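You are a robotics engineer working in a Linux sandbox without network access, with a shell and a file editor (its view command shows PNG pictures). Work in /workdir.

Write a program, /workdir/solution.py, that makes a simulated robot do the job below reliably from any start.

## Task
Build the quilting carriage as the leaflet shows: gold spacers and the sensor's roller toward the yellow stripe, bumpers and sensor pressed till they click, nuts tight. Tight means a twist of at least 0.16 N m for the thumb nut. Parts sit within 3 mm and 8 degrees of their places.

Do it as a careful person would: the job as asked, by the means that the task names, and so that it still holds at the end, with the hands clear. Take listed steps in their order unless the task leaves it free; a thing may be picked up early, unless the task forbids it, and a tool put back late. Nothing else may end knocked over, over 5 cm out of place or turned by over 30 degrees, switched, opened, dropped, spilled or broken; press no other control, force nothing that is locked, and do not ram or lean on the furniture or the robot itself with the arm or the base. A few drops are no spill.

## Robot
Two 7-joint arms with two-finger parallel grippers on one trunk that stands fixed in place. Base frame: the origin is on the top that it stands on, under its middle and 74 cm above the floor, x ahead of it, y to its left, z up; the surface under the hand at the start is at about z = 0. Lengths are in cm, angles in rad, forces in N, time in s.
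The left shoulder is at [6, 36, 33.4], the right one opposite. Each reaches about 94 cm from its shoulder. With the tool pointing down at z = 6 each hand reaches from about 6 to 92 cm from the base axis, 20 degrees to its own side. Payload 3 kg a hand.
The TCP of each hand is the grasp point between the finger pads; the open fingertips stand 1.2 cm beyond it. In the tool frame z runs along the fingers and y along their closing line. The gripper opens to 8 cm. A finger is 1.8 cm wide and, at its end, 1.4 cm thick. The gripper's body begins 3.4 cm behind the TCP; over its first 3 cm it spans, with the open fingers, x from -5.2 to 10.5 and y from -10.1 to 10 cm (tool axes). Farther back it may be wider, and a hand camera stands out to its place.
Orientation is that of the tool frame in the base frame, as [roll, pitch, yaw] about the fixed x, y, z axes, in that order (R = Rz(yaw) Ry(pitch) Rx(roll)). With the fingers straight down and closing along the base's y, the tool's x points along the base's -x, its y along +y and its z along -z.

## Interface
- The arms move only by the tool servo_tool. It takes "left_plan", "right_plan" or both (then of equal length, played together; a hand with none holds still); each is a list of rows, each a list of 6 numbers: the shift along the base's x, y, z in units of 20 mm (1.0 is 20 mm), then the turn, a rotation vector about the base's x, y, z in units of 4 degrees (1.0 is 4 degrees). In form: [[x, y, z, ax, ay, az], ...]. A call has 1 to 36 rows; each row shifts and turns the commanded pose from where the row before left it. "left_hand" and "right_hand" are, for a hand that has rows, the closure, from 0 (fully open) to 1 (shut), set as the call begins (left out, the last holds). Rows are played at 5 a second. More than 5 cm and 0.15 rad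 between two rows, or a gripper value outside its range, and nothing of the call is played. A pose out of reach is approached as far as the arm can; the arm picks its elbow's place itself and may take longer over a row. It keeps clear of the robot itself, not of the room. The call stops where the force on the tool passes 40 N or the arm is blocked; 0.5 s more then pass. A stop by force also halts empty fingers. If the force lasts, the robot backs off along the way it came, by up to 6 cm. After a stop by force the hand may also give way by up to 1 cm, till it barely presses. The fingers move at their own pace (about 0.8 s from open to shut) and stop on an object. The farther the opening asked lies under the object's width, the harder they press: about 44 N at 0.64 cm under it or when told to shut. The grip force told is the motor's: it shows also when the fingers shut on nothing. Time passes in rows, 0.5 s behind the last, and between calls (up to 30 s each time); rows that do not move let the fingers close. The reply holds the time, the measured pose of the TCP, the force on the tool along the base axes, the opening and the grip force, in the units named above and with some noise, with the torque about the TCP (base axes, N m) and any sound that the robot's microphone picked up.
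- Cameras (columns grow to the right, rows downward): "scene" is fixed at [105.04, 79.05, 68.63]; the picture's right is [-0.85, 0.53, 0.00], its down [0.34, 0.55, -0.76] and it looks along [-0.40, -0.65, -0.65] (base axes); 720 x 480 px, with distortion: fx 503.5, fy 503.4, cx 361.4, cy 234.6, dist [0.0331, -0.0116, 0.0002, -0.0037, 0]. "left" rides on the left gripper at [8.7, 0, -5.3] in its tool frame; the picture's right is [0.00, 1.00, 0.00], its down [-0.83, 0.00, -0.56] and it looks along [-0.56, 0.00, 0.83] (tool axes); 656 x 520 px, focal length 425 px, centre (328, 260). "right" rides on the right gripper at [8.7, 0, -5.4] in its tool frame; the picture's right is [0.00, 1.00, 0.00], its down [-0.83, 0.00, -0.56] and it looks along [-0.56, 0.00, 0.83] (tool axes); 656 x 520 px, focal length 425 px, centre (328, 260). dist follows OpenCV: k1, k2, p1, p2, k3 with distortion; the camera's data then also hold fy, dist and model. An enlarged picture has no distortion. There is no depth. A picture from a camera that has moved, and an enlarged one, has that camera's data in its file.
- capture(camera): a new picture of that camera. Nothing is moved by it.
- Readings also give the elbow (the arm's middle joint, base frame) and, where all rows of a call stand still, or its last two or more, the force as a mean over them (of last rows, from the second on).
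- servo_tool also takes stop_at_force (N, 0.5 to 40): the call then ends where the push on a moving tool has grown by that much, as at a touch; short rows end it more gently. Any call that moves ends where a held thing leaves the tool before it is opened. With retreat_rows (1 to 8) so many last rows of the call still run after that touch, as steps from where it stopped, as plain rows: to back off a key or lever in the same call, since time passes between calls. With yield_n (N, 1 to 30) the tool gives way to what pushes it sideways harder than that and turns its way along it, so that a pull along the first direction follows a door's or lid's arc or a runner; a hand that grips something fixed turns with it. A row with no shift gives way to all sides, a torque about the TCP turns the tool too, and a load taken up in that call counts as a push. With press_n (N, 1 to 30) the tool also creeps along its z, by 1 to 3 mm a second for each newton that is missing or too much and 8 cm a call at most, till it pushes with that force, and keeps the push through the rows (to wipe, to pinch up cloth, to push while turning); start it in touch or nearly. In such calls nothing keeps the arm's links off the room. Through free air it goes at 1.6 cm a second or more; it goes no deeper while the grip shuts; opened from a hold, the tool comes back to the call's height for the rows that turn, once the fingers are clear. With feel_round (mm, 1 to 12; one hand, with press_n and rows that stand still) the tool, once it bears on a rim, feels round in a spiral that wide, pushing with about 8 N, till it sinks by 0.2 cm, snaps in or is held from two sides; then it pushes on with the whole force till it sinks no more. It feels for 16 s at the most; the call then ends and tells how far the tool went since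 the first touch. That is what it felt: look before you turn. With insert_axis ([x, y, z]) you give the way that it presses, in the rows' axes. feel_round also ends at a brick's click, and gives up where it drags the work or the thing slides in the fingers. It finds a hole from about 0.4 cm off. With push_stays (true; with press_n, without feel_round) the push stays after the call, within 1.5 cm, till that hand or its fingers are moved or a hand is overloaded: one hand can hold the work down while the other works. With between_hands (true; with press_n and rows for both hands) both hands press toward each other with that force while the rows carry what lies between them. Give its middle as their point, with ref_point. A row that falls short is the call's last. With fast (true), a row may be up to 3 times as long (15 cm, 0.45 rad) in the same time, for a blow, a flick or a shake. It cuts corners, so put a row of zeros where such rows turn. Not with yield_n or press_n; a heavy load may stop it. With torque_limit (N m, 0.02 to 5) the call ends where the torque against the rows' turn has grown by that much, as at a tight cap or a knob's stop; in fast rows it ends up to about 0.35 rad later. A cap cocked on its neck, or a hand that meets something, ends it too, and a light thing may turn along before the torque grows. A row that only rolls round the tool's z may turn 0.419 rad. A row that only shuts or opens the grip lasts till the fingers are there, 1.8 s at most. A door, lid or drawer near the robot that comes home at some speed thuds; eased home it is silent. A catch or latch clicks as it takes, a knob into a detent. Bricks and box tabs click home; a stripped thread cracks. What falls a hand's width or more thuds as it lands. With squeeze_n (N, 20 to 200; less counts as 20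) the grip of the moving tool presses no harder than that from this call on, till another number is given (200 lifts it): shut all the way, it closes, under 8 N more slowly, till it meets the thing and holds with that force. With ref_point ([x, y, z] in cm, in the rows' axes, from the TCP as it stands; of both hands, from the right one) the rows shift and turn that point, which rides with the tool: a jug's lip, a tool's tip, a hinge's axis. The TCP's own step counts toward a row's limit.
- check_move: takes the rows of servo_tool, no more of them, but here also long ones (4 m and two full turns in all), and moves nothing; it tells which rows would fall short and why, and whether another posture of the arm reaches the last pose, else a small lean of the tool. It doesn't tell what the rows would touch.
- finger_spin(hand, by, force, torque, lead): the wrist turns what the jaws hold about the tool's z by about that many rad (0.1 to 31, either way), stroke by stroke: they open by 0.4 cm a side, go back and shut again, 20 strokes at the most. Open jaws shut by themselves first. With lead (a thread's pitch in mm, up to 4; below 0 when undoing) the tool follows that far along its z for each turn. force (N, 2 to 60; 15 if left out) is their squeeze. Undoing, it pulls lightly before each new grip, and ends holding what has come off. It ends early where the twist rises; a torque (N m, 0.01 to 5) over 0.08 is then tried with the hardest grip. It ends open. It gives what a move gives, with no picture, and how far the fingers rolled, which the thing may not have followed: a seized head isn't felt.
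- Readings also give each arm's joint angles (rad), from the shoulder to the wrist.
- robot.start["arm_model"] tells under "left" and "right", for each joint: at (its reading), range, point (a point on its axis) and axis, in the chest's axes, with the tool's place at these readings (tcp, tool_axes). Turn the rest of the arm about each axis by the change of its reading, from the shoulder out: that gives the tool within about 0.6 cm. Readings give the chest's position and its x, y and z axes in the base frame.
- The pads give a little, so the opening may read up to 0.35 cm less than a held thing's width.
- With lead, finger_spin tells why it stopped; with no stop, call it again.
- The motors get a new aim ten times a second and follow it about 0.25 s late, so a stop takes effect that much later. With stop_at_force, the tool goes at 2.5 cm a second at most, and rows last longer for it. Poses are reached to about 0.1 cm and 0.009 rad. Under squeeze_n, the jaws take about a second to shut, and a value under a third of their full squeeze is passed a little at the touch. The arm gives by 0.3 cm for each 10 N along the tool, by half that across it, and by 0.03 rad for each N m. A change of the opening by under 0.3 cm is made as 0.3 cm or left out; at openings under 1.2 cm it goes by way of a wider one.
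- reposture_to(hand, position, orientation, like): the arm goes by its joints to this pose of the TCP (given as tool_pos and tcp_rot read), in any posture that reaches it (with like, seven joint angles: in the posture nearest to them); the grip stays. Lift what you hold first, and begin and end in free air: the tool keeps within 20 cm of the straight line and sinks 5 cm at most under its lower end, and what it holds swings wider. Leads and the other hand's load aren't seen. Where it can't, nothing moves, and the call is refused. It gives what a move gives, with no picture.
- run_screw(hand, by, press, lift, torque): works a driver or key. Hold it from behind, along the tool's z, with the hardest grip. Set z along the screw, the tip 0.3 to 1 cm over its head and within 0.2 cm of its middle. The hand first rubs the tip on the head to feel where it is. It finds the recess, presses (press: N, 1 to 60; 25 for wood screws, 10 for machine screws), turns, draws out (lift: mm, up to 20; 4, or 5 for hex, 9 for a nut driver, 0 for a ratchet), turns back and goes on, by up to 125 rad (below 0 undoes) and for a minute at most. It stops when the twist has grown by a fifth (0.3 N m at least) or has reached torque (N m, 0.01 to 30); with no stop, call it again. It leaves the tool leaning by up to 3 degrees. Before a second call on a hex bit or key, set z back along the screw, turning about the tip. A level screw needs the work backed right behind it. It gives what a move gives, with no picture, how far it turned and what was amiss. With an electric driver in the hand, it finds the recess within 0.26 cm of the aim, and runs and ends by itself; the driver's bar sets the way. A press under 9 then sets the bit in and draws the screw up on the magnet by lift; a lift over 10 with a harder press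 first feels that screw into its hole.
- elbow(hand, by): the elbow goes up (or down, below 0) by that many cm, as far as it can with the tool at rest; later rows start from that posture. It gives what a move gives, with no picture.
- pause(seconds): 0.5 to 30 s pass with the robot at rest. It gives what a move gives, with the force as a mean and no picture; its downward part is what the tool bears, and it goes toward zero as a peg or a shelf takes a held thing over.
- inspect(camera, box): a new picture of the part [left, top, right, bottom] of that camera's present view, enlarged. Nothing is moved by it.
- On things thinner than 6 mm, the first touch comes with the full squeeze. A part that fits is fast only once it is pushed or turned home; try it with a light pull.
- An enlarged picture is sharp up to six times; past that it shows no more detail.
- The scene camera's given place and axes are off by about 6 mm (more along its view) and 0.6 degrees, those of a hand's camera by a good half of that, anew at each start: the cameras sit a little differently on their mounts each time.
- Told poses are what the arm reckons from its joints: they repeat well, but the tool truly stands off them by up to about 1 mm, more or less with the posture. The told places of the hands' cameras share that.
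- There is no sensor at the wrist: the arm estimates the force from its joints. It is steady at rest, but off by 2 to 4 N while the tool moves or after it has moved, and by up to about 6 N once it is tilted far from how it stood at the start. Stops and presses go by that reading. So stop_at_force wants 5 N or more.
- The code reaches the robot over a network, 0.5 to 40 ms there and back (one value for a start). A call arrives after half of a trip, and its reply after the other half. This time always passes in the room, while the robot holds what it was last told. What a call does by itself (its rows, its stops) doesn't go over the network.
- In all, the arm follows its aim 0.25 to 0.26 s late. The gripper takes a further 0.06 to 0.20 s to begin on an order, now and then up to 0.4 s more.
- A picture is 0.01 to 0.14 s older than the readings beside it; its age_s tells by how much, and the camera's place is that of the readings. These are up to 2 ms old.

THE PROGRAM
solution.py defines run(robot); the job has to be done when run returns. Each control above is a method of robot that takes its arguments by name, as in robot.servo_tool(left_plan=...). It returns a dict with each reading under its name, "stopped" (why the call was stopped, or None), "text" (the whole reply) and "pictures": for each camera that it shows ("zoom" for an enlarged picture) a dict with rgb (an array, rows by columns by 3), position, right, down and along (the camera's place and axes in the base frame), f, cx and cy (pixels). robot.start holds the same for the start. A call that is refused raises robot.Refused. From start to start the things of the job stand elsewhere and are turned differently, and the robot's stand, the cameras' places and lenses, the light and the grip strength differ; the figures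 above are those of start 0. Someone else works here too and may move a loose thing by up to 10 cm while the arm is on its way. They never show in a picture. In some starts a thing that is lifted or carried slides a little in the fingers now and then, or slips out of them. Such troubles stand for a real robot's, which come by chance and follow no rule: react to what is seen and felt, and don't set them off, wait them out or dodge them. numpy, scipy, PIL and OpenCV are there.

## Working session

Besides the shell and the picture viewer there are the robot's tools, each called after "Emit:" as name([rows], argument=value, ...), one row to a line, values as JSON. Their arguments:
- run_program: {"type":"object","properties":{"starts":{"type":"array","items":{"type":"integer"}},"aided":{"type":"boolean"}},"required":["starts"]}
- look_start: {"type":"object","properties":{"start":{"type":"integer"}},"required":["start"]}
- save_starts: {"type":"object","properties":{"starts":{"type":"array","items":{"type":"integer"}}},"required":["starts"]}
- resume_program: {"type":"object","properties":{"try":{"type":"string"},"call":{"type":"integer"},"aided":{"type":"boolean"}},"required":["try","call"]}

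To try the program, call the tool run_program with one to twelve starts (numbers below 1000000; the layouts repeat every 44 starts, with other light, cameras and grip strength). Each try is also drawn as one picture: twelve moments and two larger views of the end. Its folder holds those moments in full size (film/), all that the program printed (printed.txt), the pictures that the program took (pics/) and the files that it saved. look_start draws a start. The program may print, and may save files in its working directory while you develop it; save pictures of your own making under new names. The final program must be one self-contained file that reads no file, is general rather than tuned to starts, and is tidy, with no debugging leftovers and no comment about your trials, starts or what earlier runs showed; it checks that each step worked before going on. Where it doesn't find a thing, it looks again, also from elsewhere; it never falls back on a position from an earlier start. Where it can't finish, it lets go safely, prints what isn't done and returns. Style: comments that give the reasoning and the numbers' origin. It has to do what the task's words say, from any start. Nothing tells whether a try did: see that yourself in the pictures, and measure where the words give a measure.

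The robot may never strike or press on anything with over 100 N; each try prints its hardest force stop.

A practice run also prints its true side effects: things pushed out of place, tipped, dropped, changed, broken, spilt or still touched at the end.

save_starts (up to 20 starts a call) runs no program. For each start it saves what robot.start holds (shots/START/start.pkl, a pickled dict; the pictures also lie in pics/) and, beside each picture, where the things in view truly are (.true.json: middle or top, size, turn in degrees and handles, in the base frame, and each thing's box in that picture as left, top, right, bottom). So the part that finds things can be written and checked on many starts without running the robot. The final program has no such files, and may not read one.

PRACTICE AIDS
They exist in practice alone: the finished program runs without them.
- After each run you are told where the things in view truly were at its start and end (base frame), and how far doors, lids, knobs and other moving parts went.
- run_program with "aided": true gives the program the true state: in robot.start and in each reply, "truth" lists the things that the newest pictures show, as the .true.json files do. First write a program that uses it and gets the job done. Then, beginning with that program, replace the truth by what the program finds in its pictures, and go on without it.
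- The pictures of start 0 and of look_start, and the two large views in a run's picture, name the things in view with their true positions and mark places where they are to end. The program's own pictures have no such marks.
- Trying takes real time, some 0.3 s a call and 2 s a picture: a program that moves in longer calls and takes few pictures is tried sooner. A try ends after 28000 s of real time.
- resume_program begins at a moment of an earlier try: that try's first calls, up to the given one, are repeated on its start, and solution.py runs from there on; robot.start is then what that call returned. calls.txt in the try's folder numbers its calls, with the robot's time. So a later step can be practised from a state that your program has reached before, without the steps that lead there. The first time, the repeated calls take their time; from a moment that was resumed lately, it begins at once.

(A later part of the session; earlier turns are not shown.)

```bash
cd /workdir && cat src/c_view.py src/d_colour.py
```

```text
# ---------------------------------------------------------------- pictures and outline fitting

class View:
    """A picture with its camera's pose (axes: right, down, along) and, for a hand camera, the tool's."""

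    def __init__(self, picture, correction=Pose(), tool=None, gap=8.0, mat=None):
        self.rgb = np.ascontiguousarray(picture["rgb"], np.uint8)
        axes = np.stack([picture["right"], picture["down"], picture["along"]], 1)
        self.told = Pose(picture["position"], Rotation.from_matrix(axes).as_matrix())
        self.camera = self.told @ correction
        self.f = picture["f"]
        self.centre = np.array([picture["cx"], picture["cy"]])
        if picture.get("dist") is not None:
            lens = np.array([[self.f, 0, self.centre[0]], [0, picture["fy"], self.centre[1]], [0, 0, 1]])
            self.rgb = cv2.undistort(self.rgb, lens, np.array(picture["dist"], float))
        self.tool = tool
        self.fingers = Shape()
        if tool is not None:
            for y0, y1 in ((gap / 2 - 0.05, gap / 2 + 3), (-gap / 2 - 3, -gap / 2 + 0.05)):
                self.fingers.prism(rectangle(-1.2, 1.2, y0, y1), -4, 1.35)
        self.smooth = cv2.GaussianBlur(self.rgb.astype(np.float32), (0, 0), 1.0)
        self.masked = np.zeros(self.rgb.shape[:2], np.uint8)    # known things, to be left out of charts
        self.ground = None                                      # where it shows bare ground, once that is asked
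        self.mat = mat_colour(self.rgb) if mat is None else mat

    def project(self, points):
        c = self.camera.local(points)
        return self.centre + self.f * c[..., :2] / np.maximum(c[..., 2:], 1e-3)

    def on_level(self, pixel, z):
        """Where the ray through a pixel meets the level z."""
        ray = self.camera.R @ np.r_[(np.asarray(pixel) - self.centre) / self.f, 1]
        return self.camera.p + ray * (z - self.camera.p[2]) / ray[2]

    def scale(self, point):
        """Pixels to the cm at a point."""
        return self.f / max(self.camera.local(point)[2], 1e-3)

    def shows(self, points, border=3):
        uv = self.project(points)
        seen = ((uv > border) & (uv < np.array(self.rgb.shape[1::-1]) - 1 - border)).all(1)
        if self.tool is not None:
            seen &= ~self.fingers.hides(self.tool.local(points), self.tool.local(self.camera.p))
        return seen

    def silhouette(self, solids):
        """A mask of convex solids, each given by its corners."""
        mask = np.zeros(self.rgb.shape[:2], np.uint8)
        for corners in solids:
            if self.camera.local(corners)[:, 2].min() > 1:
                cv2.fillConvexPoly(mask, cv2.convexHull(self.project(corners).round().astype(np.int32)), 1)
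        return mask

    def sample(self, image, uv):
        uv = uv.astype(np.float32)
        return cv2.remap(image, uv[..., 0], uv[..., 1], cv2.INTER_LINEAR, borderMode=cv2.BORDER_REPLICATE)


def match_edges(view, shape, pose, reach):
    """Looks for an edge across each visible sample of the outline, up to `reach` cm to either side.

    Gives the samples (own frame), their normals in the picture, the pixels found, the samples'
    weights and how clear each edge is (0 to 1).
    """
    edges = shape.outline(pose.local(view.camera.p))
    edges = edges[view.shows(pose(edges[:, :3]))]
    if not len(edges):
        return np.zeros((0, 3)), np.zeros((0, 2)), np.zeros((0, 2)), np.zeros(0), np.zeros(0)
    uv = view.project(pose(edges[:, :3]))
    along = unit(view.project(pose(edges[:, :3] + 0.01 * edges[:, 3:6])) - uv)
    normal = along[:, ::-1] * [1, -1]
    span = max(2.0, reach * view.scale(pose.p))
    steps = np.arange(-np.ceil(span) - 2, np.ceil(span) + 2.5)
    across = uv[:, None] + steps[None, :, None] * normal[:, None]
    profile = sum(view.sample(view.smooth, across + k * along[:, None]) for k in (-1.5, 0, 1.5)) / 3
    slope = np.linalg.norm(profile[:, 2:] - profile[:, :-2], axis=2) / 2
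    slope /= profile.mean((1, 2))[:, None] + 20    # relative to the brightness, so that shade does not weaken an edge
    inner, steps = slope[:, 1:-1], steps[2:-2]
    peak = (inner >= slope[:, :-2]) & (inner > slope[:, 2:])
    best = (peak * np.sqrt(inner) * np.exp(-(steps / span) ** 2)).argmax(1)
    rows = np.arange(len(uv))
    a, b, c = (slope[rows, best + k] for k in range(3))
    offset = steps[best] + np.clip((a - c) / (2 * np.minimum(a - 2 * b + c, -1e-9)), -0.5, 0.5)
    # Grain and wood fibres give slopes of up to 0.015 a pixel, the parts' edges 0.04 and more.
    clear = peak[rows, best] * np.clip((b - 0.012) / 0.03, 0, 1)
    return edges[:, :3], normal, uv + offset[:, None] * normal, edges[:, 6], clear


def edge_support(views, shape, pose):
    """The share of the visible outline that lies on an edge of the pictures."""
    hit = total = 0.0
    for view in views:
        points, normal, found, weight, clear = match_edges(view, shape, pose, 0.04)
        miss = ((found - view.project(pose(points))) * normal).sum(1) / max(1.0, 0.035 * view.scale(pose.p))
        hit += (weight * clear * np.exp(-0.5 * miss ** 2)).sum()
        total += weight.sum()
    return hit / max(total, 10.0)


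def fit_pose(views, shape, pose, play, floor=None, reaches=(0.2, 0.15, 0.1, 0.07, 0.05, 0.04, 0.03), frame=np.eye(3)):
    """Draws a pose onto the pictures' edges.

    `play` is how far the start may be off: three shifts (cm) and three turns (degrees) in the axes
    of `frame`. With `floor`, the thing's lowest point is taken to rest at that level.
    """
    sigma = np.r_[play[:3], np.radians(play[3:])]
    prior = np.kron(np.eye(2), frame.T) / sigma[:, None]
    start = pose
    for reach in reaches:
        drift = np.r_[pose.p - start.p, Rotation.from_matrix(pose.R @ start.R.T).as_rotvec()]
        rows, misses = [prior], [-prior @ drift]
        for view in views:
            points, normal, found, weight, clear = match_edges(view, shape, pose, reach)
            world = pose(points)
            c = view.camera.local(world)
            slope = np.c_[normal, -(normal * c[:, :2]).sum(1) / c[:, 2]] * view.f / c[:, 2:] @ view.camera.R.T
            miss = ((found - view.project(world)) * normal).sum(1)
            scale = view.scale(pose.p)
            trust = np.sqrt(weight * clear / (1 + (miss / max(0.8, 0.4 * reach * scale)) ** 2) ** 2)
            trust /= max(1.0, 0.04 * scale)    # one sample is good to about a pixel or 0.4 mm
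            rows.append(np.c_[slope, np.cross(world - pose.p, slope)] * trust[:, None])
            misses.append(miss * trust)
        if floor is not None:
            rows.append(np.array([[0, 0, 1, 0, 0, 0]]) / 0.02)
            misses.append([(floor + shape.lowest(pose.R) - pose.p[2]) / 0.02])
        step = np.linalg.lstsq(np.vstack(rows), np.concatenate(misses), rcond=None)[0]
        pose = Pose(pose.p + step[:3], spin(step[3:]) @ pose.R)
    return pose


class Chart:
    """A level of the world as a picture from straight above: rows run along x, columns along y."""

    def __init__(self, low, high, per_cm):
        self.low, self.per_cm = np.array(low[:2], float), per_cm
        axes = [np.arange(low[k], high[k], 1 / per_cm) for k in (0, 1)]
        self.xy = np.stack(np.meshgrid(*axes, indexing="ij"), -1)

    def points(self, z):
        return np.dstack([self.xy, np.full(self.xy.shape[:2], z)])

    def draw(self, view, z):
        """The view's colours at level z, and where it shows that level."""
        points = self.points(z)
        blur = 0.4 * view.scale(points.mean((0, 1))) / self.per_cm
        image = view.rgb.astype(np.float32)
        if 0.6 < blur < 8:
            image = cv2.GaussianBlur(image, (0, 0), blur)
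        uv = view.project(points)
        seen = view.shows(points.reshape(-1, 3)).reshape(points.shape[:2])
        return view.sample(image, uv), seen & (view.sample(view.masked, uv) == 0)

    def cell(self, point):
        return np.round((np.asarray(point)[..., :2] - self.low) * self.per_cm).astype(int)

    def point(self, cell, z=0.0):
        return np.r_[self.low + np.asarray(cell) / self.per_cm, z]


# ---------------------------------------------------------------- colours

class Colours:
    """Tells the materials apart by log(R/G), log(B/G) and log(G), each taken relative to the green mat.

    The mat is in every wide picture, so this cancels the camera's cast and exposure. Measured values:
    mat (0, 0, 0), plate (0.36, 0.19, -0.5), wood (0.46, -0.07, 0.3), paper and steel (0.35, 0.15, any).
    """

    def __init__(self, rgb, mat):
        r, g, b = np.moveaxis(np.log(rgb.astype(np.float32) + 4), -1, 0)
        red, blue, light = r - g - mat[0], b - g - mat[1], g - mat[2]
        self.mat = (red < 0.17) & (blue < 0.17)
        self.wood = (red > 0.3) & (red < 0.68) & (blue > -0.24) & (blue < 0.05) & (light > -0.7)
        self.grey = (red > 0.17) & (red < 0.55) & (blue > 0.05) & (blue < 0.32)
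        self.yellow = (red > 0.25) & (red < 0.95) & (blue < -0.27)
        self.dark = self.grey & (light < 0.05)
        self.black = self.grey & (light < -0.25)
        self.pale = self.grey & (light > -0.1)
        self.ground = self.mat | self.wood
        self.white = self.grey & (light > 0.1)
        self.steel = self.grey & ~self.black
        self.gold = self.yellow
        self.crimson = (red > 1.2) & (blue > -0.3) & (blue < 0.42)
        self.purple = (red > 0.58) & (red < 1.45) & (blue > 0.27) & (blue > 0.33 * red)
        self.azure = (blue > 0.42) & (red < 0.35)


def mat_colour(rgb):
    """The mat's log colour in a picture: the median of its greenest pixels."""
    r, g, b = np.log(rgb[::3, ::3].reshape(-1, 3).astype(np.float32) + 4).T
    green = (r - g < -0.14) & (b - g < -0.04) & (g > 3.8)
    if green.sum() < 200:
        return np.array([-0.27, -0.17, 4.75])    # the usual value
    return np.median(np.stack([r - g, b - g, g], 1)[green], 0)


def material_maps(views, chart, z, names):
    """For each material, the share of the views that show it at each place. Near and steep views count most."""
    maps, total = dict.fromkeys(names, 0.0), 1e-9
    for view in views:
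        rgb, seen = chart.draw(view, z)
        colours = Colours(rgb, view.mat)
        ray = view.camera.p - chart.points(z)
        weight = seen * (30 * ray[..., 2] / (ray ** 2).sum(2)) ** 4
        for name in names:
            maps[name] = maps[name] + getattr(colours, name) * weight
        total = total + weight
    return {name: (maps[name] / total).astype(np.float32) for name in names}


def find_pattern(chart, maps, patches, yaws, allowed=True):
    """The best place and yaw for a pattern of (rectangle, material, weight) patches, with its score."""
    half = int(max(np.linalg.norm(rectangle(*box), axis=1).max() for box, _, _ in patches) * chart.per_cm) + 1
    grid = np.stack(np.meshgrid(*[np.arange(-half, half + 1) / chart.per_cm] * 2, indexing="ij"), -1)
    best = (-np.inf, None)
    for yaw in yaws:
        x, y = np.moveaxis(grid @ turn_z(yaw)[:2, :2], -1, 0)
        kernels = {}
        for (x0, x1, y0, y1), name, weight in patches:
            inside = np.clip(np.minimum.reduce([x - x0, x1 - x, y - y0, y1 - y]) * chart.per_cm + 0.5, 0, 1)
            kernels[name] = kernels.get(name, 0) + weight * inside / inside.sum()
        score = sum(cv2.filter2D(maps[name], -1, kernel, borderType=cv2.BORDER_CONSTANT)
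                    for name, kernel in kernels.items())
        score = np.where(allowed, score, -np.inf)
        cell = np.unravel_index(score.argmax(), score.shape)
        if score[cell] > best[0]:
            best = (score[cell], Pose(chart.point(cell), turn_z(yaw)))
    return best


def surround(hx, hy, width, name, weight):
    """Patches for a band round a rectangle."""
    bands = [(-hx - width, -hx, -hy, hy), (hx, hx + width, -hy, hy),
             (-hx, hx, -hy - width, -hy), (-hx, hx, hy, hy + width)]
    return [(band, name, weight / 4) for band in bands]


def spot_plate(views):
    """The plate's rough pose: a dark rectangle with a yellow stripe and mat round it. None if not seen."""
    chart = Chart((10, -45), (90, 60), 2)
    maps = material_maps(views, chart, PLATE_TOP, ("dark", "yellow", "mat"))
    hx, hy = PLATE_HALF
    patches = [((-hx, STRIPE[0], -hy, hy), "dark", 1), (STRIPE, "yellow", 0.7)]
    patches += surround(hx, hy, 2, "dark", -0.5) + surround(hx, hy, 2, "mat", 0.5)
    rough = find_pattern(chart, maps, patches, np.arange(0, 360, 6))[1]
    score, pose = find_pattern(chart, maps, patches, rough.yaw + np.arange(-5, 5.1))
    return pose if score > 0.8 else None
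```

```bash
cd /workdir && cat src/e_arm.py src/f_world.py
```

```text
# ---------------------------------------------------------------- the arms

CAMERA_AT = np.array([8.7, 0, -5.3])         # the hand camera in the tool frame
CAMERA_LOOKS = np.array([-0.562, 0, 0.827])
TIP = 1.3                                    # the fingertips touch down this far beyond the TCP
FULL_GAP = 8.0


class Trouble(Exception):
    """A step went wrong in a way that looking again and trying anew may mend."""


class Stance:
    """A tool pose with the closing line level.

    At yaw 0 the camera is on the robot's side of the hand and looks ahead. `lean` tips the hand
    about the closing line; above 0 it lifts the camera.
    """

    def __init__(self, p, yaw, lean=0.0):
        self.p, self.yaw, self.lean = np.array(p, float), float(yaw), float(lean)
        self.R = turn_z(yaw) @ spin([0, np.radians(lean), 0]) @ np.diag([-1.0, 1, -1])

    @property
    def pose(self):
        return Pose(self.p, self.R)

    def shifted(self, by):
        return Stance(self.p + by, self.yaw, self.lean)

    def at_height(self, z):
        return Stance([self.p[0], self.p[1], z], self.yaw, self.lean)

    def toward(self, other, share):
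        return Stance(self.p + share * (other.p - self.p), self.yaw + share * (other.yaw - self.yaw),
                      self.lean + share * (other.lean - self.lean))

    @staticmethod
    def placing(in_tool, point, yaw, lean=0.0):
        """The stance that brings a point of the tool frame to a point of the world."""
        return Stance(point - Stance(point, yaw, lean).R @ in_tool, yaw, lean)


def steps_along(stances, shift=3.0, turn=7.0):
    """Cuts a path into steps; the defaults stay under a row's limits of 5 cm and 0.15 rad."""
    steps = []
    for a, b in zip(stances, stances[1:]):
        need = max(np.linalg.norm(b.p - a.p) / shift, np.hypot(b.yaw - a.yaw, b.lean - a.lean) / turn)
        n = int(np.ceil(need - 1e-6))
        steps += [a.toward(b, (k + 1) / n) for k in range(n)]
    return steps


def rows_through(poses):
    """servo_tool rows (20 mm and 4 degrees a unit) from each pose to the next."""
    return [[*map(float, (b.p - a.p) / 2), *map(float, Rotation.from_matrix(b.R @ a.R.T).as_rotvec(degrees=True) / 4)]
            for a, b in zip(poses, poses[1:])]


class Arm:
    def __init__(self, robot, side):
        self.robot, self.side = robot, side
        self.sign = 1 if side == "left" else -1
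        self.shoulder = np.array(robot.start["chest position"]) + robot.start["arm_model"][side]["point"][0]
        self.correction = Pose()     # from the camera's told pose to its true one
        self.bias = np.zeros(3)      # from the told position to the true one
        self.read(robot.start)
        self.aim = self.stance = None    # where the next rows start from, and the stance last asked for
        self.take_stock()
        self.mount = self.pose.inverse() @ View(robot.start["pictures"][side]).told
        self.mat = None              # the mat's colour in this camera, for close pictures that show none of it
        self.opening = self.gap
        self.parked = False

    def read(self, reply):
        self.reply = reply
        turned = Rotation.from_euler("xyz", reply[self.side + "_tcp_rot"]).as_matrix()
        self.pose = Pose(reply[self.side + "_tool_pos"] + self.bias, turned)
        self.gap = reply[self.side + "_finger_gap"]
        self.force = np.array(reply[self.side + "_ft_force"])

    def middle_yaw(self, p):
        """The yaw in the middle of the last joint's range: 45 degrees inward of the arm."""
        return bearing(p - self.shoulder) - 45 * self.sign

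    def unwound(self, p, yaw):
        """The same yaw, as the last joint gets there."""
        return self.middle_yaw(p) + wrap(yaw - self.middle_yaw(p))

    def wrist(self, stance):
        """The wrist's centre: 20.7 cm up the tool and 8.8 cm off its axis (arm_model), toward the shoulder."""
        z = stance.R[:, 2]
        on_axis = stance.p - 20.7 * z
        back = self.shoulder - on_axis
        return on_axis + 8.8 * unit(back - (back @ z) * z)

    def forearm(self, stance):
        """Points along the forearm with the elbow up; the links are 32.7 and 39.3 cm long."""
        wrist = self.wrist(stance)
        span = np.linalg.norm(self.shoulder - wrist)
        back = (self.shoulder - wrist) / span
        cosine = np.clip((39.3 ** 2 + span ** 2 - 32.7 ** 2) / (2 * 39.3 * span), -1, 1)
        way = cosine * back + np.sqrt(1 - cosine ** 2) * unit(UP - back[2] * back)
        return wrist + np.outer([0, 8, 16, 24], way)

    def slack(self, stance):
        """How far (cm) a stance is from the ends of the arm's reach; 10 degrees of the last joint count as 1 cm."""
        stretch = np.linalg.norm(self.wrist(stance) - self.shoulder)    # the links fold from 20 to 71.9 cm
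        twist = stance.yaw - self.middle_yaw(stance.p)                  # the joint turns 164 degrees either way
        return min(71.0 - stretch, stretch - 21.0, (152 - abs(twist)) / 10)

    def can_follow(self, stances):
        """Asks the robot whether the arm gets through these stances from where it is."""
        steps = steps_along([self.stance] + stances, shift=15, turn=45)
        if not steps:
            return True
        try:
            reply = self.robot.check_move(**{self.side + "_plan": rows_through([self.aim] + [s.pose for s in steps])})
        except self.robot.Refused:
            return False
        return "would fall short" not in reply["text"]

    def play(self, poses, opening=None, **options):
        """One servo_tool call through these poses."""
        if opening is not None:
            self.opening = opening
            options[self.side + "_hand"] = float(np.clip(1 - opening / FULL_GAP, 0, 1))
        self.parked = False
        rows = rows_through([self.aim] + poses)
        self.read(self.robot.servo_tool(**{self.side + "_plan": rows}, **options))
        self.aim = poses[-1]
        log("  ", self.side[0], len(rows), {k: v for k, v in options.items() if "hand" not in k} or "", self.pose.p.round(2), "miss", (self.pose.p - self.aim.p).round(2), "gap", self.gap, "F", self.force.round(0), (self.reply["stopped"] or "")[:75], self.reply.get("heard", ""))

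    def take_stock(self):
        """Takes the measured pose for the commanded one, after a call that ended where the robot chose."""
        yaw = bearing(self.pose.R[:, 1]) - 90
        lean = np.degrees(np.arcsin(-self.pose.axis @ heading(yaw)))
        self.aim, self.stance = self.pose, Stance(self.pose.p, self.unwound(self.pose.p, yaw), lean)

    def move(self, stances, opening=None, shift=3.0, turn=7.0):
        """Goes through free air. Rows are relative, so each move starts from the measured pose."""
        steps, second_try = steps_along([self.stance] + stances, shift, turn) + stances[-1:], False
        while steps:
            batch, steps = steps[:36], steps[36:]
            self.play([s.pose for s in batch], opening)
            short = np.linalg.norm(self.pose.p - self.aim.p)
            self.aim, self.stance = self.pose, batch[-1]
            if self.reply["stopped"] or short > 0.5:
                self.take_stock()
                if self.reply["stopped"] or second_try or short > 2.5:
                    raise Trouble(f"the {self.side} arm fell short: {self.reply['stopped'] or 'out of reach'}")
                steps, second_try = steps_along([self.stance, batch[-1]], shift, turn) + steps, True

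    def approach(self, goal, heights):
        """Comes down over a stance in stages.

        The joints stick by about 1 mm, on the side that they came from. While they keep turning
        the same way that lag stays the same, and each stage takes out what the last one left.
        """
        for height in heights:
            self.move([goal.shifted(height * UP)], shift=1.2)

    def feel(self, goal, force=6.0, step=0.4):
        """Goes straight to a stance but stops at a touch; short steps touch gently. Tells whether it touched."""
        start = self.stance
        steps = steps_along([start, goal], max(step, np.linalg.norm(goal.p - start.p) / 35))
        self.play([s.pose for s in steps] + [goal.pose], stop_at_force=force)
        self.stance = goal
        if self.reply["stopped"]:
            self.take_stock()
            self.stance = Stance(self.pose.p, goal.yaw, goal.lean)
        return bool(self.reply["stopped"])

    def set_fingers(self, opening):
        """A row that only works the fingers lasts till they are there."""
        self.play([self.aim], opening)

    def heard(self, *sounds):
        return any(sound in str(self.reply.get("heard", "")) for sound in sounds)

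    def look(self, point=None, half=None):
        """A picture; with a point, enlarged to `half` cm round it."""
        if point is None:
            picture = self.robot.capture(camera=self.side)["pictures"][self.side]
        else:
            wide = self.robot.start["pictures"][self.side]
            size = np.array(wide["rgb"].shape[1::-1], float)
            c = (self.pose @ self.mount).local(point)
            middle = np.array([wide["cx"], wide["cy"]]) + wide["f"] * c[:2] / c[2]
            box = size * np.clip(2 * half * wide["f"] / c[2] / size[1], 1 / 6, 0.95)    # sharp up to six times
            corner = np.clip(middle - box / 2, 0, size - box)
            picture = self.robot.inspect(camera=self.side, box=[int(v) for v in (*corner, *(corner + box))])["pictures"]["zoom"]
        return View({**picture, "position": picture["position"] + self.bias}, self.correction, self.pose, self.gap,
                    None if point is None else self.mat)


# ---------------------------------------------------------------- what is on the table

def box_points(x, y, z, step):
    """Points on a box's faces, no more than `step` apart."""
    axes = [np.linspace(a, b, int(np.ceil((b - a) / step)) + 1) for a, b in (x, y, z)]
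    grid = np.stack(np.meshgrid(*axes, indexing="ij"), -1).reshape(-1, 3)
    return grid[((grid == grid.min(0)) | (grid == grid.max(0))).any(1)]


# A finger is 1.8 cm wide, 1.4 cm thick at the end and thicker farther back.
FINGER = np.vstack([box_points((-0.9, 0.9), (0, 1.4), (-1.0, TIP - 0.03), 0.6),
                    box_points((-1.1, 1.1), (0.7, 2.6), (-3.4, -1.6), 1.1)])


def finger_points(gap):
    """Both fingers in the tool frame."""
    finger = FINGER + [0, gap / 2, 0]
    return np.vstack([finger, finger * [1, -1, 1]])


# The hand's underside, found by leaning it and lowering it till it touched: body, back, camera, wrist.
HAND_POINTS = np.vstack([box_points((-3.2, 3.2), (-10.2, 10.2), (-3.4, -3.4), 1.3),
                         box_points((-5.3, -5.3), (-10.2, 10.2), (-9, -4.4), 1.6),
                         box_points((3.2, 3.2), (-10.2, 10.2), (-9, -5), 2.1),
                         box_points((4.6, 9.8), (-4, 4), (-5.0, -5.0), 1.35),
                         box_points((10.6, 10.6), (-4, 4), (-9, -6), 1.6),
                         np.c_[regular(5.6, 12), np.full(12, -12)], np.c_[regular(5.6, 12), np.full(12, -18)]])
FOREARM_RADIUS = 6.5

# The leaflet is an A3 sheet that leans back at 60 degrees; its frame lies in the middle of its lower edge.
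LEAFLET_HALF, LEAFLET_TOP, LEAFLET_DEPTH, LEAFLET_FOOT = 21.0, 26.0, 15.0, 19.0
LEAFLET_FACE = np.array([np.sin(np.pi / 3), 0, np.cos(np.pi / 3)])


class Slab:
    """A board or the plate."""

    def __init__(self, pose, half, top):
        self.pose, self.half, self.top = pose, np.array(half), top

    def outside(self, points):
        """How far points lie outside its outline; below 0 inside."""
        over = np.abs((np.asarray(points)[..., :2] - self.pose.p[:2]) @ self.pose.R[:2, :2]) - self.half
        return np.linalg.norm(np.maximum(over, 0), axis=-1) + np.minimum(over.max(-1), 0)


class Part:
    """A loose part: first only a spot of its colour, later a measured pose."""

    def __init__(self, kind, pose, score=1.0, doubtful=False, located=False):
        self.kind, self.pose, self.score = kind, pose, score
        self.doubtful, self.located = doubtful, located
        self.failures = 0

    @property
    def level(self):
        return self.located and self.pose.tilt < 4

    def posts(self):
        """Upright cylinders (x, y, radius, top) that cover it."""
        kind, pose = self.kind, self.pose
        if not self.located:
            return [[*pose.p[:2], kind.radius + 0.3, pose.p[2] + kind.above + 0.6]]
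        hull = pose(kind.shape.hull)
        if kind is SENSOR:
            return [[*pose(at)[:2], r, hull[:, 2].max()] for at, r in (([0, -1, 0], 1.9), ([0, 1, 0], 1.9), ([2.6, 0, 0], 1.1))]
        return [[*pose.p[:2], np.linalg.norm(hull[:, :2] - pose.p[:2], axis=1).max(), hull[:, 2].max()]]


class World:
    def __init__(self, plate):
        self.plate = Slab(plate, PLATE_HALF, PLATE_TOP)
        self.boards = []                            # the holder board and the tray
        self.leaflet = plate @ Pose([-15, 0, 0])    # nearer than it can stand, till it has been seen
        self.parts = []                             # loose ones
        self.fitted = []                            # those on the plate
        self.chart = self.bare = self.cloth = None  # maps of the open mat and of the quilt

    @property
    def slabs(self):
        return self.boards + [self.plate]

    def on_plate(self, xy, z):
        return self.plate.pose([*xy, z])

    def move_plate(self, pose):
        for part in self.fitted:
            part.pose = pose @ self.plate.pose.inverse() @ part.pose
        self.plate.pose = pose

    def floor(self, point):
        return max([0.0] + [slab.top for slab in self.slabs if slab.outside(point) < 0])

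    def floors_near(self, point, reach, kind):
        """The levels that the lowest point of a part within `reach` of a point may rest on."""
        outside = [(slab.outside(point), slab.top) for slab in self.slabs]
        levels = {top for distance, top in outside if distance < reach}
        if all(distance > -reach for distance, _ in outside):
            levels.add(0.0)
        if kind is WASHER and any(flat_distance(point, peg) < reach for peg in self.pegs()):
            levels.add(PEG_TOP)
        if kind.shoulder < kind.below:    # its stem or pegs may stand in holes
            levels |= {top + kind.shoulder - kind.below for top in levels if top >= PLATE_TOP}
        return sorted(levels)

    def pegs(self):
        return [self.boards[0].pose([*at, PEG_TOP]) for at in PEGS] if self.boards else []

    def posts(self, ignore=()):
        studs = [[*self.on_plate(at, 0)[:2], 0.45, STUD_TOP] for at in STUDS]
        pegs = [[*peg[:2], 0.65, PEG_TOP + 0.3] for peg in self.pegs() if all(flat_distance(peg, part.pose.p) > 1 for part in ignore)]
        parts = [part for part in self.parts + self.fitted if part not in ignore and not part.doubtful]
        return np.array(studs + pegs + [post for part in parts for post in part.posts()])

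    def leaflet_room(self, points):
        q = self.leaflet.local(points)
        return np.maximum.reduce([q @ LEAFLET_FACE, np.abs(q[..., 1]) - LEAFLET_HALF,
                                  q[..., 2] - LEAFLET_TOP, -LEAFLET_FOOT - q[..., 0]])

    def room(self, points, posts, side=0.15):
        """The least room that points (..., n, 3) have over or beside the things on the table.

        Things count as solid down to the table, so room here means room all the way up too.
        `side` is the doubt about where their sides are.
        """
        z = points[..., 2]
        room = self.leaflet_room(points) - 0.8
        for slab in self.slabs:
            room = np.minimum(room, np.maximum(slab.outside(points) - side, z - slab.top))
        low, high = points.reshape(-1, 3).min(0), points.reshape(-1, 3).max(0)
        for x, y, r, top in posts:
            if top > low[2] - 2 and low[0] - r - 2 < x < high[0] + r + 2 and low[1] - r - 2 < y < high[1] + r + 2:
                beside = np.hypot(points[..., 0] - x, points[..., 1] - y) - r - side
                room = np.minimum(room, np.maximum(beside, z - top - 0.1))
        return room.min(-1)

    def hand_room(self, arm, stance, posts):
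        """The room round the hand's body, the camera and the forearm."""
        hand, forearm = stance.pose(HAND_POINTS), arm.forearm(stance)
        if self.cloth is not None:
            cells = np.clip(self.chart.cell(hand), 0, np.array(self.cloth.shape) - 1)
            hand[:, 2] -= 1.0 * self.cloth[cells[:, 0], cells[:, 1]]    # the quilt is under 1 cm thick
        return min(self.room(hand, posts, side=0.7), hand[:, 2].min(),
                   self.leaflet_room(forearm).min() - FOREARM_RADIUS, forearm[0, 2] - FOREARM_RADIUS - 3)

    def route(self, arm, goal, carried=()):
        """Stances that take the hand to a goal: up, across and down, as low as is clear. None if there are none."""
        start, posts = arm.stance, self.posts(ignore=carried)
        fingers = np.vstack([finger_points(arm.gap), box_points((-2.4, 2.4), (-2.4, 2.4), (0, 2.3), 1.2)[:None if carried else 0]])

        def clear(stance):
            return arm.slack(stance) > -0.3 and self.hand_room(arm, stance, posts) > min(1.0, stance.p[2] / 10) \
                and self.room(stance.pose(fingers), posts) > 0.5

        # At 9 cm a held part clears the finished stacks, which are 5.7 cm high.
        near = flat_distance(start.p, goal.p) < 3 and np.hypot(goal.yaw - start.yaw, goal.lean - start.lean) < 25
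        for height in (0, 9, 14, 20, 28, 36)[0 if near else 1:]:
            a, b = start.at_height(max(start.p[2], height)), goal.at_height(max(goal.p[2], height))
            if arm.slack(b) < -0.3:
                break
            middle = a.toward(b, 0.5)
            for detour in (0, 14, -8):
                path = [a, middle.shifted(detour * unit((middle.p - arm.shoulder) * [1, 1, 0])), b]
                if all(map(clear, steps_along(path, 2.5, 15)[:-1])) and arm.can_follow(path + [goal]):
                    return path + [goal]
        return None
```

```bash
cd /workdir && cat src/g_survey.py src/h_locate.py 
```

```text
# ---------------------------------------------------------------- finding things in wide pictures

def table_chart(world, per_cm):
    """A chart of the working area, which reaches about 27 cm ahead of the plate and 58 cm to its sides."""
    corners = world.plate.pose(np.c_[rectangle(-32, 28, -60, 58), np.zeros(4)])
    return Chart(corners.min(0), corners.max(0), per_cm)


def find_board(views, world, shape, half, top, side):
    """The wooden board on one side (+1 or -1) of the plate."""
    chart = table_chart(world, 2)
    maps = material_maps(views, chart, top, ("wood", "mat"))
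    patches = [((-half[0], half[0], -half[1], half[1]), "wood", 1)]
    patches += surround(*half, 1.5, "wood", -0.7) + surround(*half, 1.5, "mat", 0.3)
    allowed = side * world.plate.pose.local(chart.points(0))[..., 1] > PLATE_HALF[1]
    score, pose = find_pattern(chart, maps, patches, world.plate.pose.yaw + np.arange(-44, 45, 2), allowed)
    if score < 0.6:
        raise Trouble("a parts board is not to be seen")
    pose = fit_pose(views, shape, pose, (1, 1, 0.01, 0.01, 0.01, 3), reaches=(0.6, 0.5, 0.4, 0.3, 0.2, 0.15, 0.1))
    return Slab(pose, half, top)


def find_leaflet(views, world):
    """The leaflet's lower edge: paper behind it, and mat before it and at both ends."""
    chart = table_chart(world, 2)
    maps = material_maps(views, chart, 0, ("pale", "ground"))
    h = LEAFLET_HALF
    patches = [((-1.2, 0, -h, h), "pale", 1), ((-1.2, 0, -h, h), "ground", -1), ((0, 1.2, -h, h), "ground", 1),
               ((-1.2, 0, h, h + 3), "ground", 0.15), ((-1.2, 0, -h - 3, -h), "ground", 0.15)]
    behind = world.plate.pose.local(chart.points(0))
    allowed = (behind[..., 0] < -PLATE_HALF[0]) & (np.abs(behind[..., 1]) < 20)
    score, pose = find_pattern(chart, maps, patches, world.plate.pose.yaw + np.arange(-30, 30.1), allowed)
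    log("leaflet", round(score, 2), pose.p, round(pose.yaw, 1))
    return pose if score > 1.0 else world.leaflet


def disc(per_cm, outer, inner=-1.0):
    """An averaging kernel over a disc or a ring."""
    n = int(outer * per_cm) + 1
    r = np.hypot(*np.mgrid[-n:n + 1, -n:n + 1]) / per_cm
    kernel = ((r <= outer) & (r > inner)).astype(np.float32)
    return kernel / kernel.sum()


def find_spots(views, world):
    """For each colour, the places where a patch of it has a part's size: (score, point), the best first."""
    chart = table_chart(world, 5)
    radii = {"azure": 1.6, "crimson": 0.95, "gold": 1.0, "steel": 0.95, "white": 2.3, "purple": 1.2}
    levels, scores = (0.7, 1.4, 2.1), {colour: [] for colour in radii}

    def mean(image, *ring):
        return cv2.filter2D(image, -1, disc(chart.per_cm, *ring), borderType=cv2.BORDER_CONSTANT)

    known = [part.pose(part.kind.shape.hull * 1.15) for part in world.fitted]
    known += [world.on_plate(at, 0) + box_points((-0.6, 0.6), (-0.6, 0.6), (3.7, STUD_TOP + 0.1), 2) for at in STUDS]
    for view in views:
        view.masked = view.silhouette(known)
    on_plate = world.plate.outside(chart.xy) < 0.1
    free = world.leaflet_room(chart.points(0)) > 0.3
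    for z in levels:
        maps = material_maps(views, chart, z, (*radii, "ground"))
        for colour, r in radii.items():
            own = maps[colour] * free
            ground = mean(np.maximum(maps["ground"], on_plate), r + 1.6, r + 0.6)
            score = mean(own, r) - 1.5 * mean(own, r + 1.2, r + 0.5)
            scores[colour].append(score * np.clip(ground / 0.5, 0, 1) * free)
    spots = {}
    for colour, r in radii.items():
        stack = np.array(scores[colour])
        best = stack.max(0)
        peaks = (best >= cv2.dilate(best, (disc(chart.per_cm, 1.5 * r) > 0).astype(np.uint8))) & (best > 0.1)
        found = sorted(((best[i, j], chart.point((i, j), levels[stack[:, i, j].argmax()])) for i, j in np.argwhere(peaks)),
                       key=lambda spot: -spot[0])
        spots[colour] = [spot for k, spot in enumerate(found) if all(flat_distance(spot[1], p) > r for _, p in found[:k])]
    return spots


def find_parts(views, world):
    """The loose parts: of each kind as many as are not yet fitted, and a few doubtful ones to fall back on."""
    spots, parts = find_spots(views, world), []
    for kind in KINDS:
        own = spots[kind.colour]
        if kind.colour == "steel":
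            # Steel on a peg is a washer. Elsewhere it may be either kind, unless it is the rim of a wheel.
            wheels = [point for score, point in spots["white"] if score > 0.6]
            pegged = [min(flat_distance(point, peg) for peg in world.pegs()) < 1.2 for _, point in own]
            own = [(score * (1 if on_peg == (kind is WASHER) else 0.5), point) for (score, point), on_peg in zip(own, pegged)
                   if (kind is WASHER or not on_peg) and all(flat_distance(point, wheel) > 2.6 for wheel in wheels)]
            own.sort(key=lambda spot: -spot[0])
        wanted = kind.count - sum(part.kind is kind for part in world.fitted)
        for rank, (score, point) in enumerate(own[:wanted + 2] if wanted else []):
            parts.append(Part(kind, Pose(point), score, doubtful=rank >= wanted))
    return parts


def bare_mat(views, chart):
    """How far each place of a chart is from the mat's end, or from where it was not seen. Parts are bridged over."""
    mat = (cv2.blur(material_maps(views, chart, 0, ("mat",))["mat"], (3, 3)) > 0.5).astype(np.uint8)
    mat = cv2.morphologyEx(np.pad(mat, 10), cv2.MORPH_CLOSE, (disc(chart.per_cm, 3.5) > 0).astype(np.uint8))
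    return cv2.distanceTransform(mat, cv2.DIST_L2, 3)[10:-10, 10:-10] / chart.per_cm


def cloth_map(views, chart):
    """Where the quilt lies: yellow that is far wider than a spacer or the stripe."""
    yellow = (material_maps(views, chart, 0, ("yellow",))["yellow"] > 0.5).astype(np.uint8)
    kernel = (disc(chart.per_cm, 2.5) > 0).astype(np.uint8)
    return cv2.dilate(cv2.erode(yellow, kernel), kernel, iterations=2)
# ---------------------------------------------------------------- locating a part in close pictures

SEARCH_SCALE = 16    # px to the cm; attitudes 15 degrees apart move an edge by up to 2 px at this scale


def edge_channels(view, zoom):
    """The shrunk picture's edges, sorted into eight directions."""
    small = cv2.GaussianBlur(cv2.resize(view.smooth, None, fx=zoom, fy=zoom, interpolation=cv2.INTER_AREA), (0, 0), 0.5)
    dx, dy = (cv2.Sobel(small, -1, k, 1 - k) / 8 / (small.mean(2, keepdims=True) + 20) for k in (1, 0))
    xx, xy, yy = (dx * dx).sum(2), (dx * dy).sum(2), (dy * dy).sum(2)
    strength, direction = np.clip((np.sqrt(xx + yy) - 0.03) / 0.12, 0, 1), np.arctan2(2 * xy, xx - yy) / 2
    return [cv2.GaussianBlur(strength * np.cos(direction - k * np.pi / 8) ** 8, (0, 0), 0.7) for k in range(8)]


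def search(view, kind, near, floor, reach):
    """For each tilt of the kind, the poses near a point whose outlines match the picture best."""
    zoom = SEARCH_SCALE / view.scale(near)
    span, pad = int(reach * SEARCH_SCALE), int((reach + kind.radius + 3) * SEARCH_SCALE)
    channels = [np.pad(channel, pad) for channel in edge_channels(view, zoom)]
    found = []
    for tilt, R in kind.attitudes():
        pose = Pose(view.on_level(view.project(near), floor + kind.shape.lowest(R)), R)
        edges = kind.shape.outline(pose.local(view.camera.p), every=2)
        uv = view.project(pose(edges[:, :3]))
        along = view.project(pose(edges[:, :3] + 0.01 * edges[:, 3:6])) - uv
        bins = np.round(np.arctan2(-along[:, 0], along[:, 1]) / np.pi * 8).astype(int) % 8
        cells = np.round((uv + 0.5) * zoom - 0.5).astype(int) + pad - span
        cells = np.clip(cells, 0, np.array(channels[0].shape[::-1]) - 2 * span - 1)
        score = sum(w * channels[k][v:v + 2 * span + 1, u:u + 2 * span + 1] for (u, v), k, w in zip(cells, bins, edges[:, 6]))
        shift = (np.array(np.unravel_index(score.argmax(), score.shape))[::-1] - span) / zoom
        found.append((score.max() / edges[:, 6].sum(), tilt, Pose(view.on_level(view.project(pose.p) + shift, pose.p[2]), R)))
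    found.sort(key=lambda item: -item[0])
    best = []
    for score, tilt, pose in found:
        rivals = [other for t, other in best if t == tilt]
        if score > 0.6 * found[0][0] and len(rivals) < 2 and all(angle_between(pose.axis, o.axis) > 25 for o in rivals):
            best.append((tilt, pose))
    return [pose for _, pose in best[:6]] + [pose for tilt, pose in best[6:] if tilt == 0]


def coverage(views, shape, pose):
    """How well the silhouette covers what is not mat, wood or plate, and leaves ground round it: -1 to 1."""
    scores = []
    for view in views:
        if view.ground is None:
            colours = Colours(view.smooth, view.mat)
            view.ground = colours.ground | colours.black
        ground, mask = view.ground, view.silhouette([pose(corners) for corners in shape.corners])
        rim = (cv2.distanceTransform(1 - mask, cv2.DIST_L2, 3) < 0.3 * view.scale(pose.p)) & (mask == 0)
        if rim.any() and mask.any():
            scores.append(ground[rim].mean() - ground[mask > 0].mean())
    return np.mean(scores) if scores else 0.0


def refine(views, kind, pose, floor):
    """Fits a rough pose that rests on a floor, level if it nearly is. Gives (score, pose)."""
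    view = views[-1]
    pose = Pose(view.on_level(view.project(pose.p), floor + kind.shape.lowest(pose.R)), pose.R)
    level = min(pose.tilt, 180 - pose.tilt) < 0.5
    pose = fit_pose(views, kind.shape, pose, (0.3, 0.3, 0.3, *([0.01 if level else 10] * 2), 10), floor)
    # Most parts lie level, so that attitude gets the benefit of the doubt.
    return edge_support(views, kind.shape, pose) + 0.5 * coverage(views, kind.shape, pose) + 0.04 * level, pose


def locate(views, kind, near, world, reach=1.6, earlier=None):
    """The best pose of a part near a point: (score, pose). The last view is searched, all are fitted."""
    floors = world.floors_near(near, reach + kind.radius, kind)
    middle = min(floors, key=lambda floor: abs(floor + kind.below - near[2]))
    poses = search(views[-1], kind, near, middle, reach) + ([] if earlier is None else [earlier])
    fits = [refine(views, kind, pose, floor) for pose in poses for floor in world.floors_near(pose.p, kind.radius, kind)]
    score, pose = max(fits, key=lambda fit: fit[0])
    if kind.two_sided and pose.tilt > 90:
        pose = pose @ Pose(R=np.diag([1.0, -1, -1]))
    return score, pose
```

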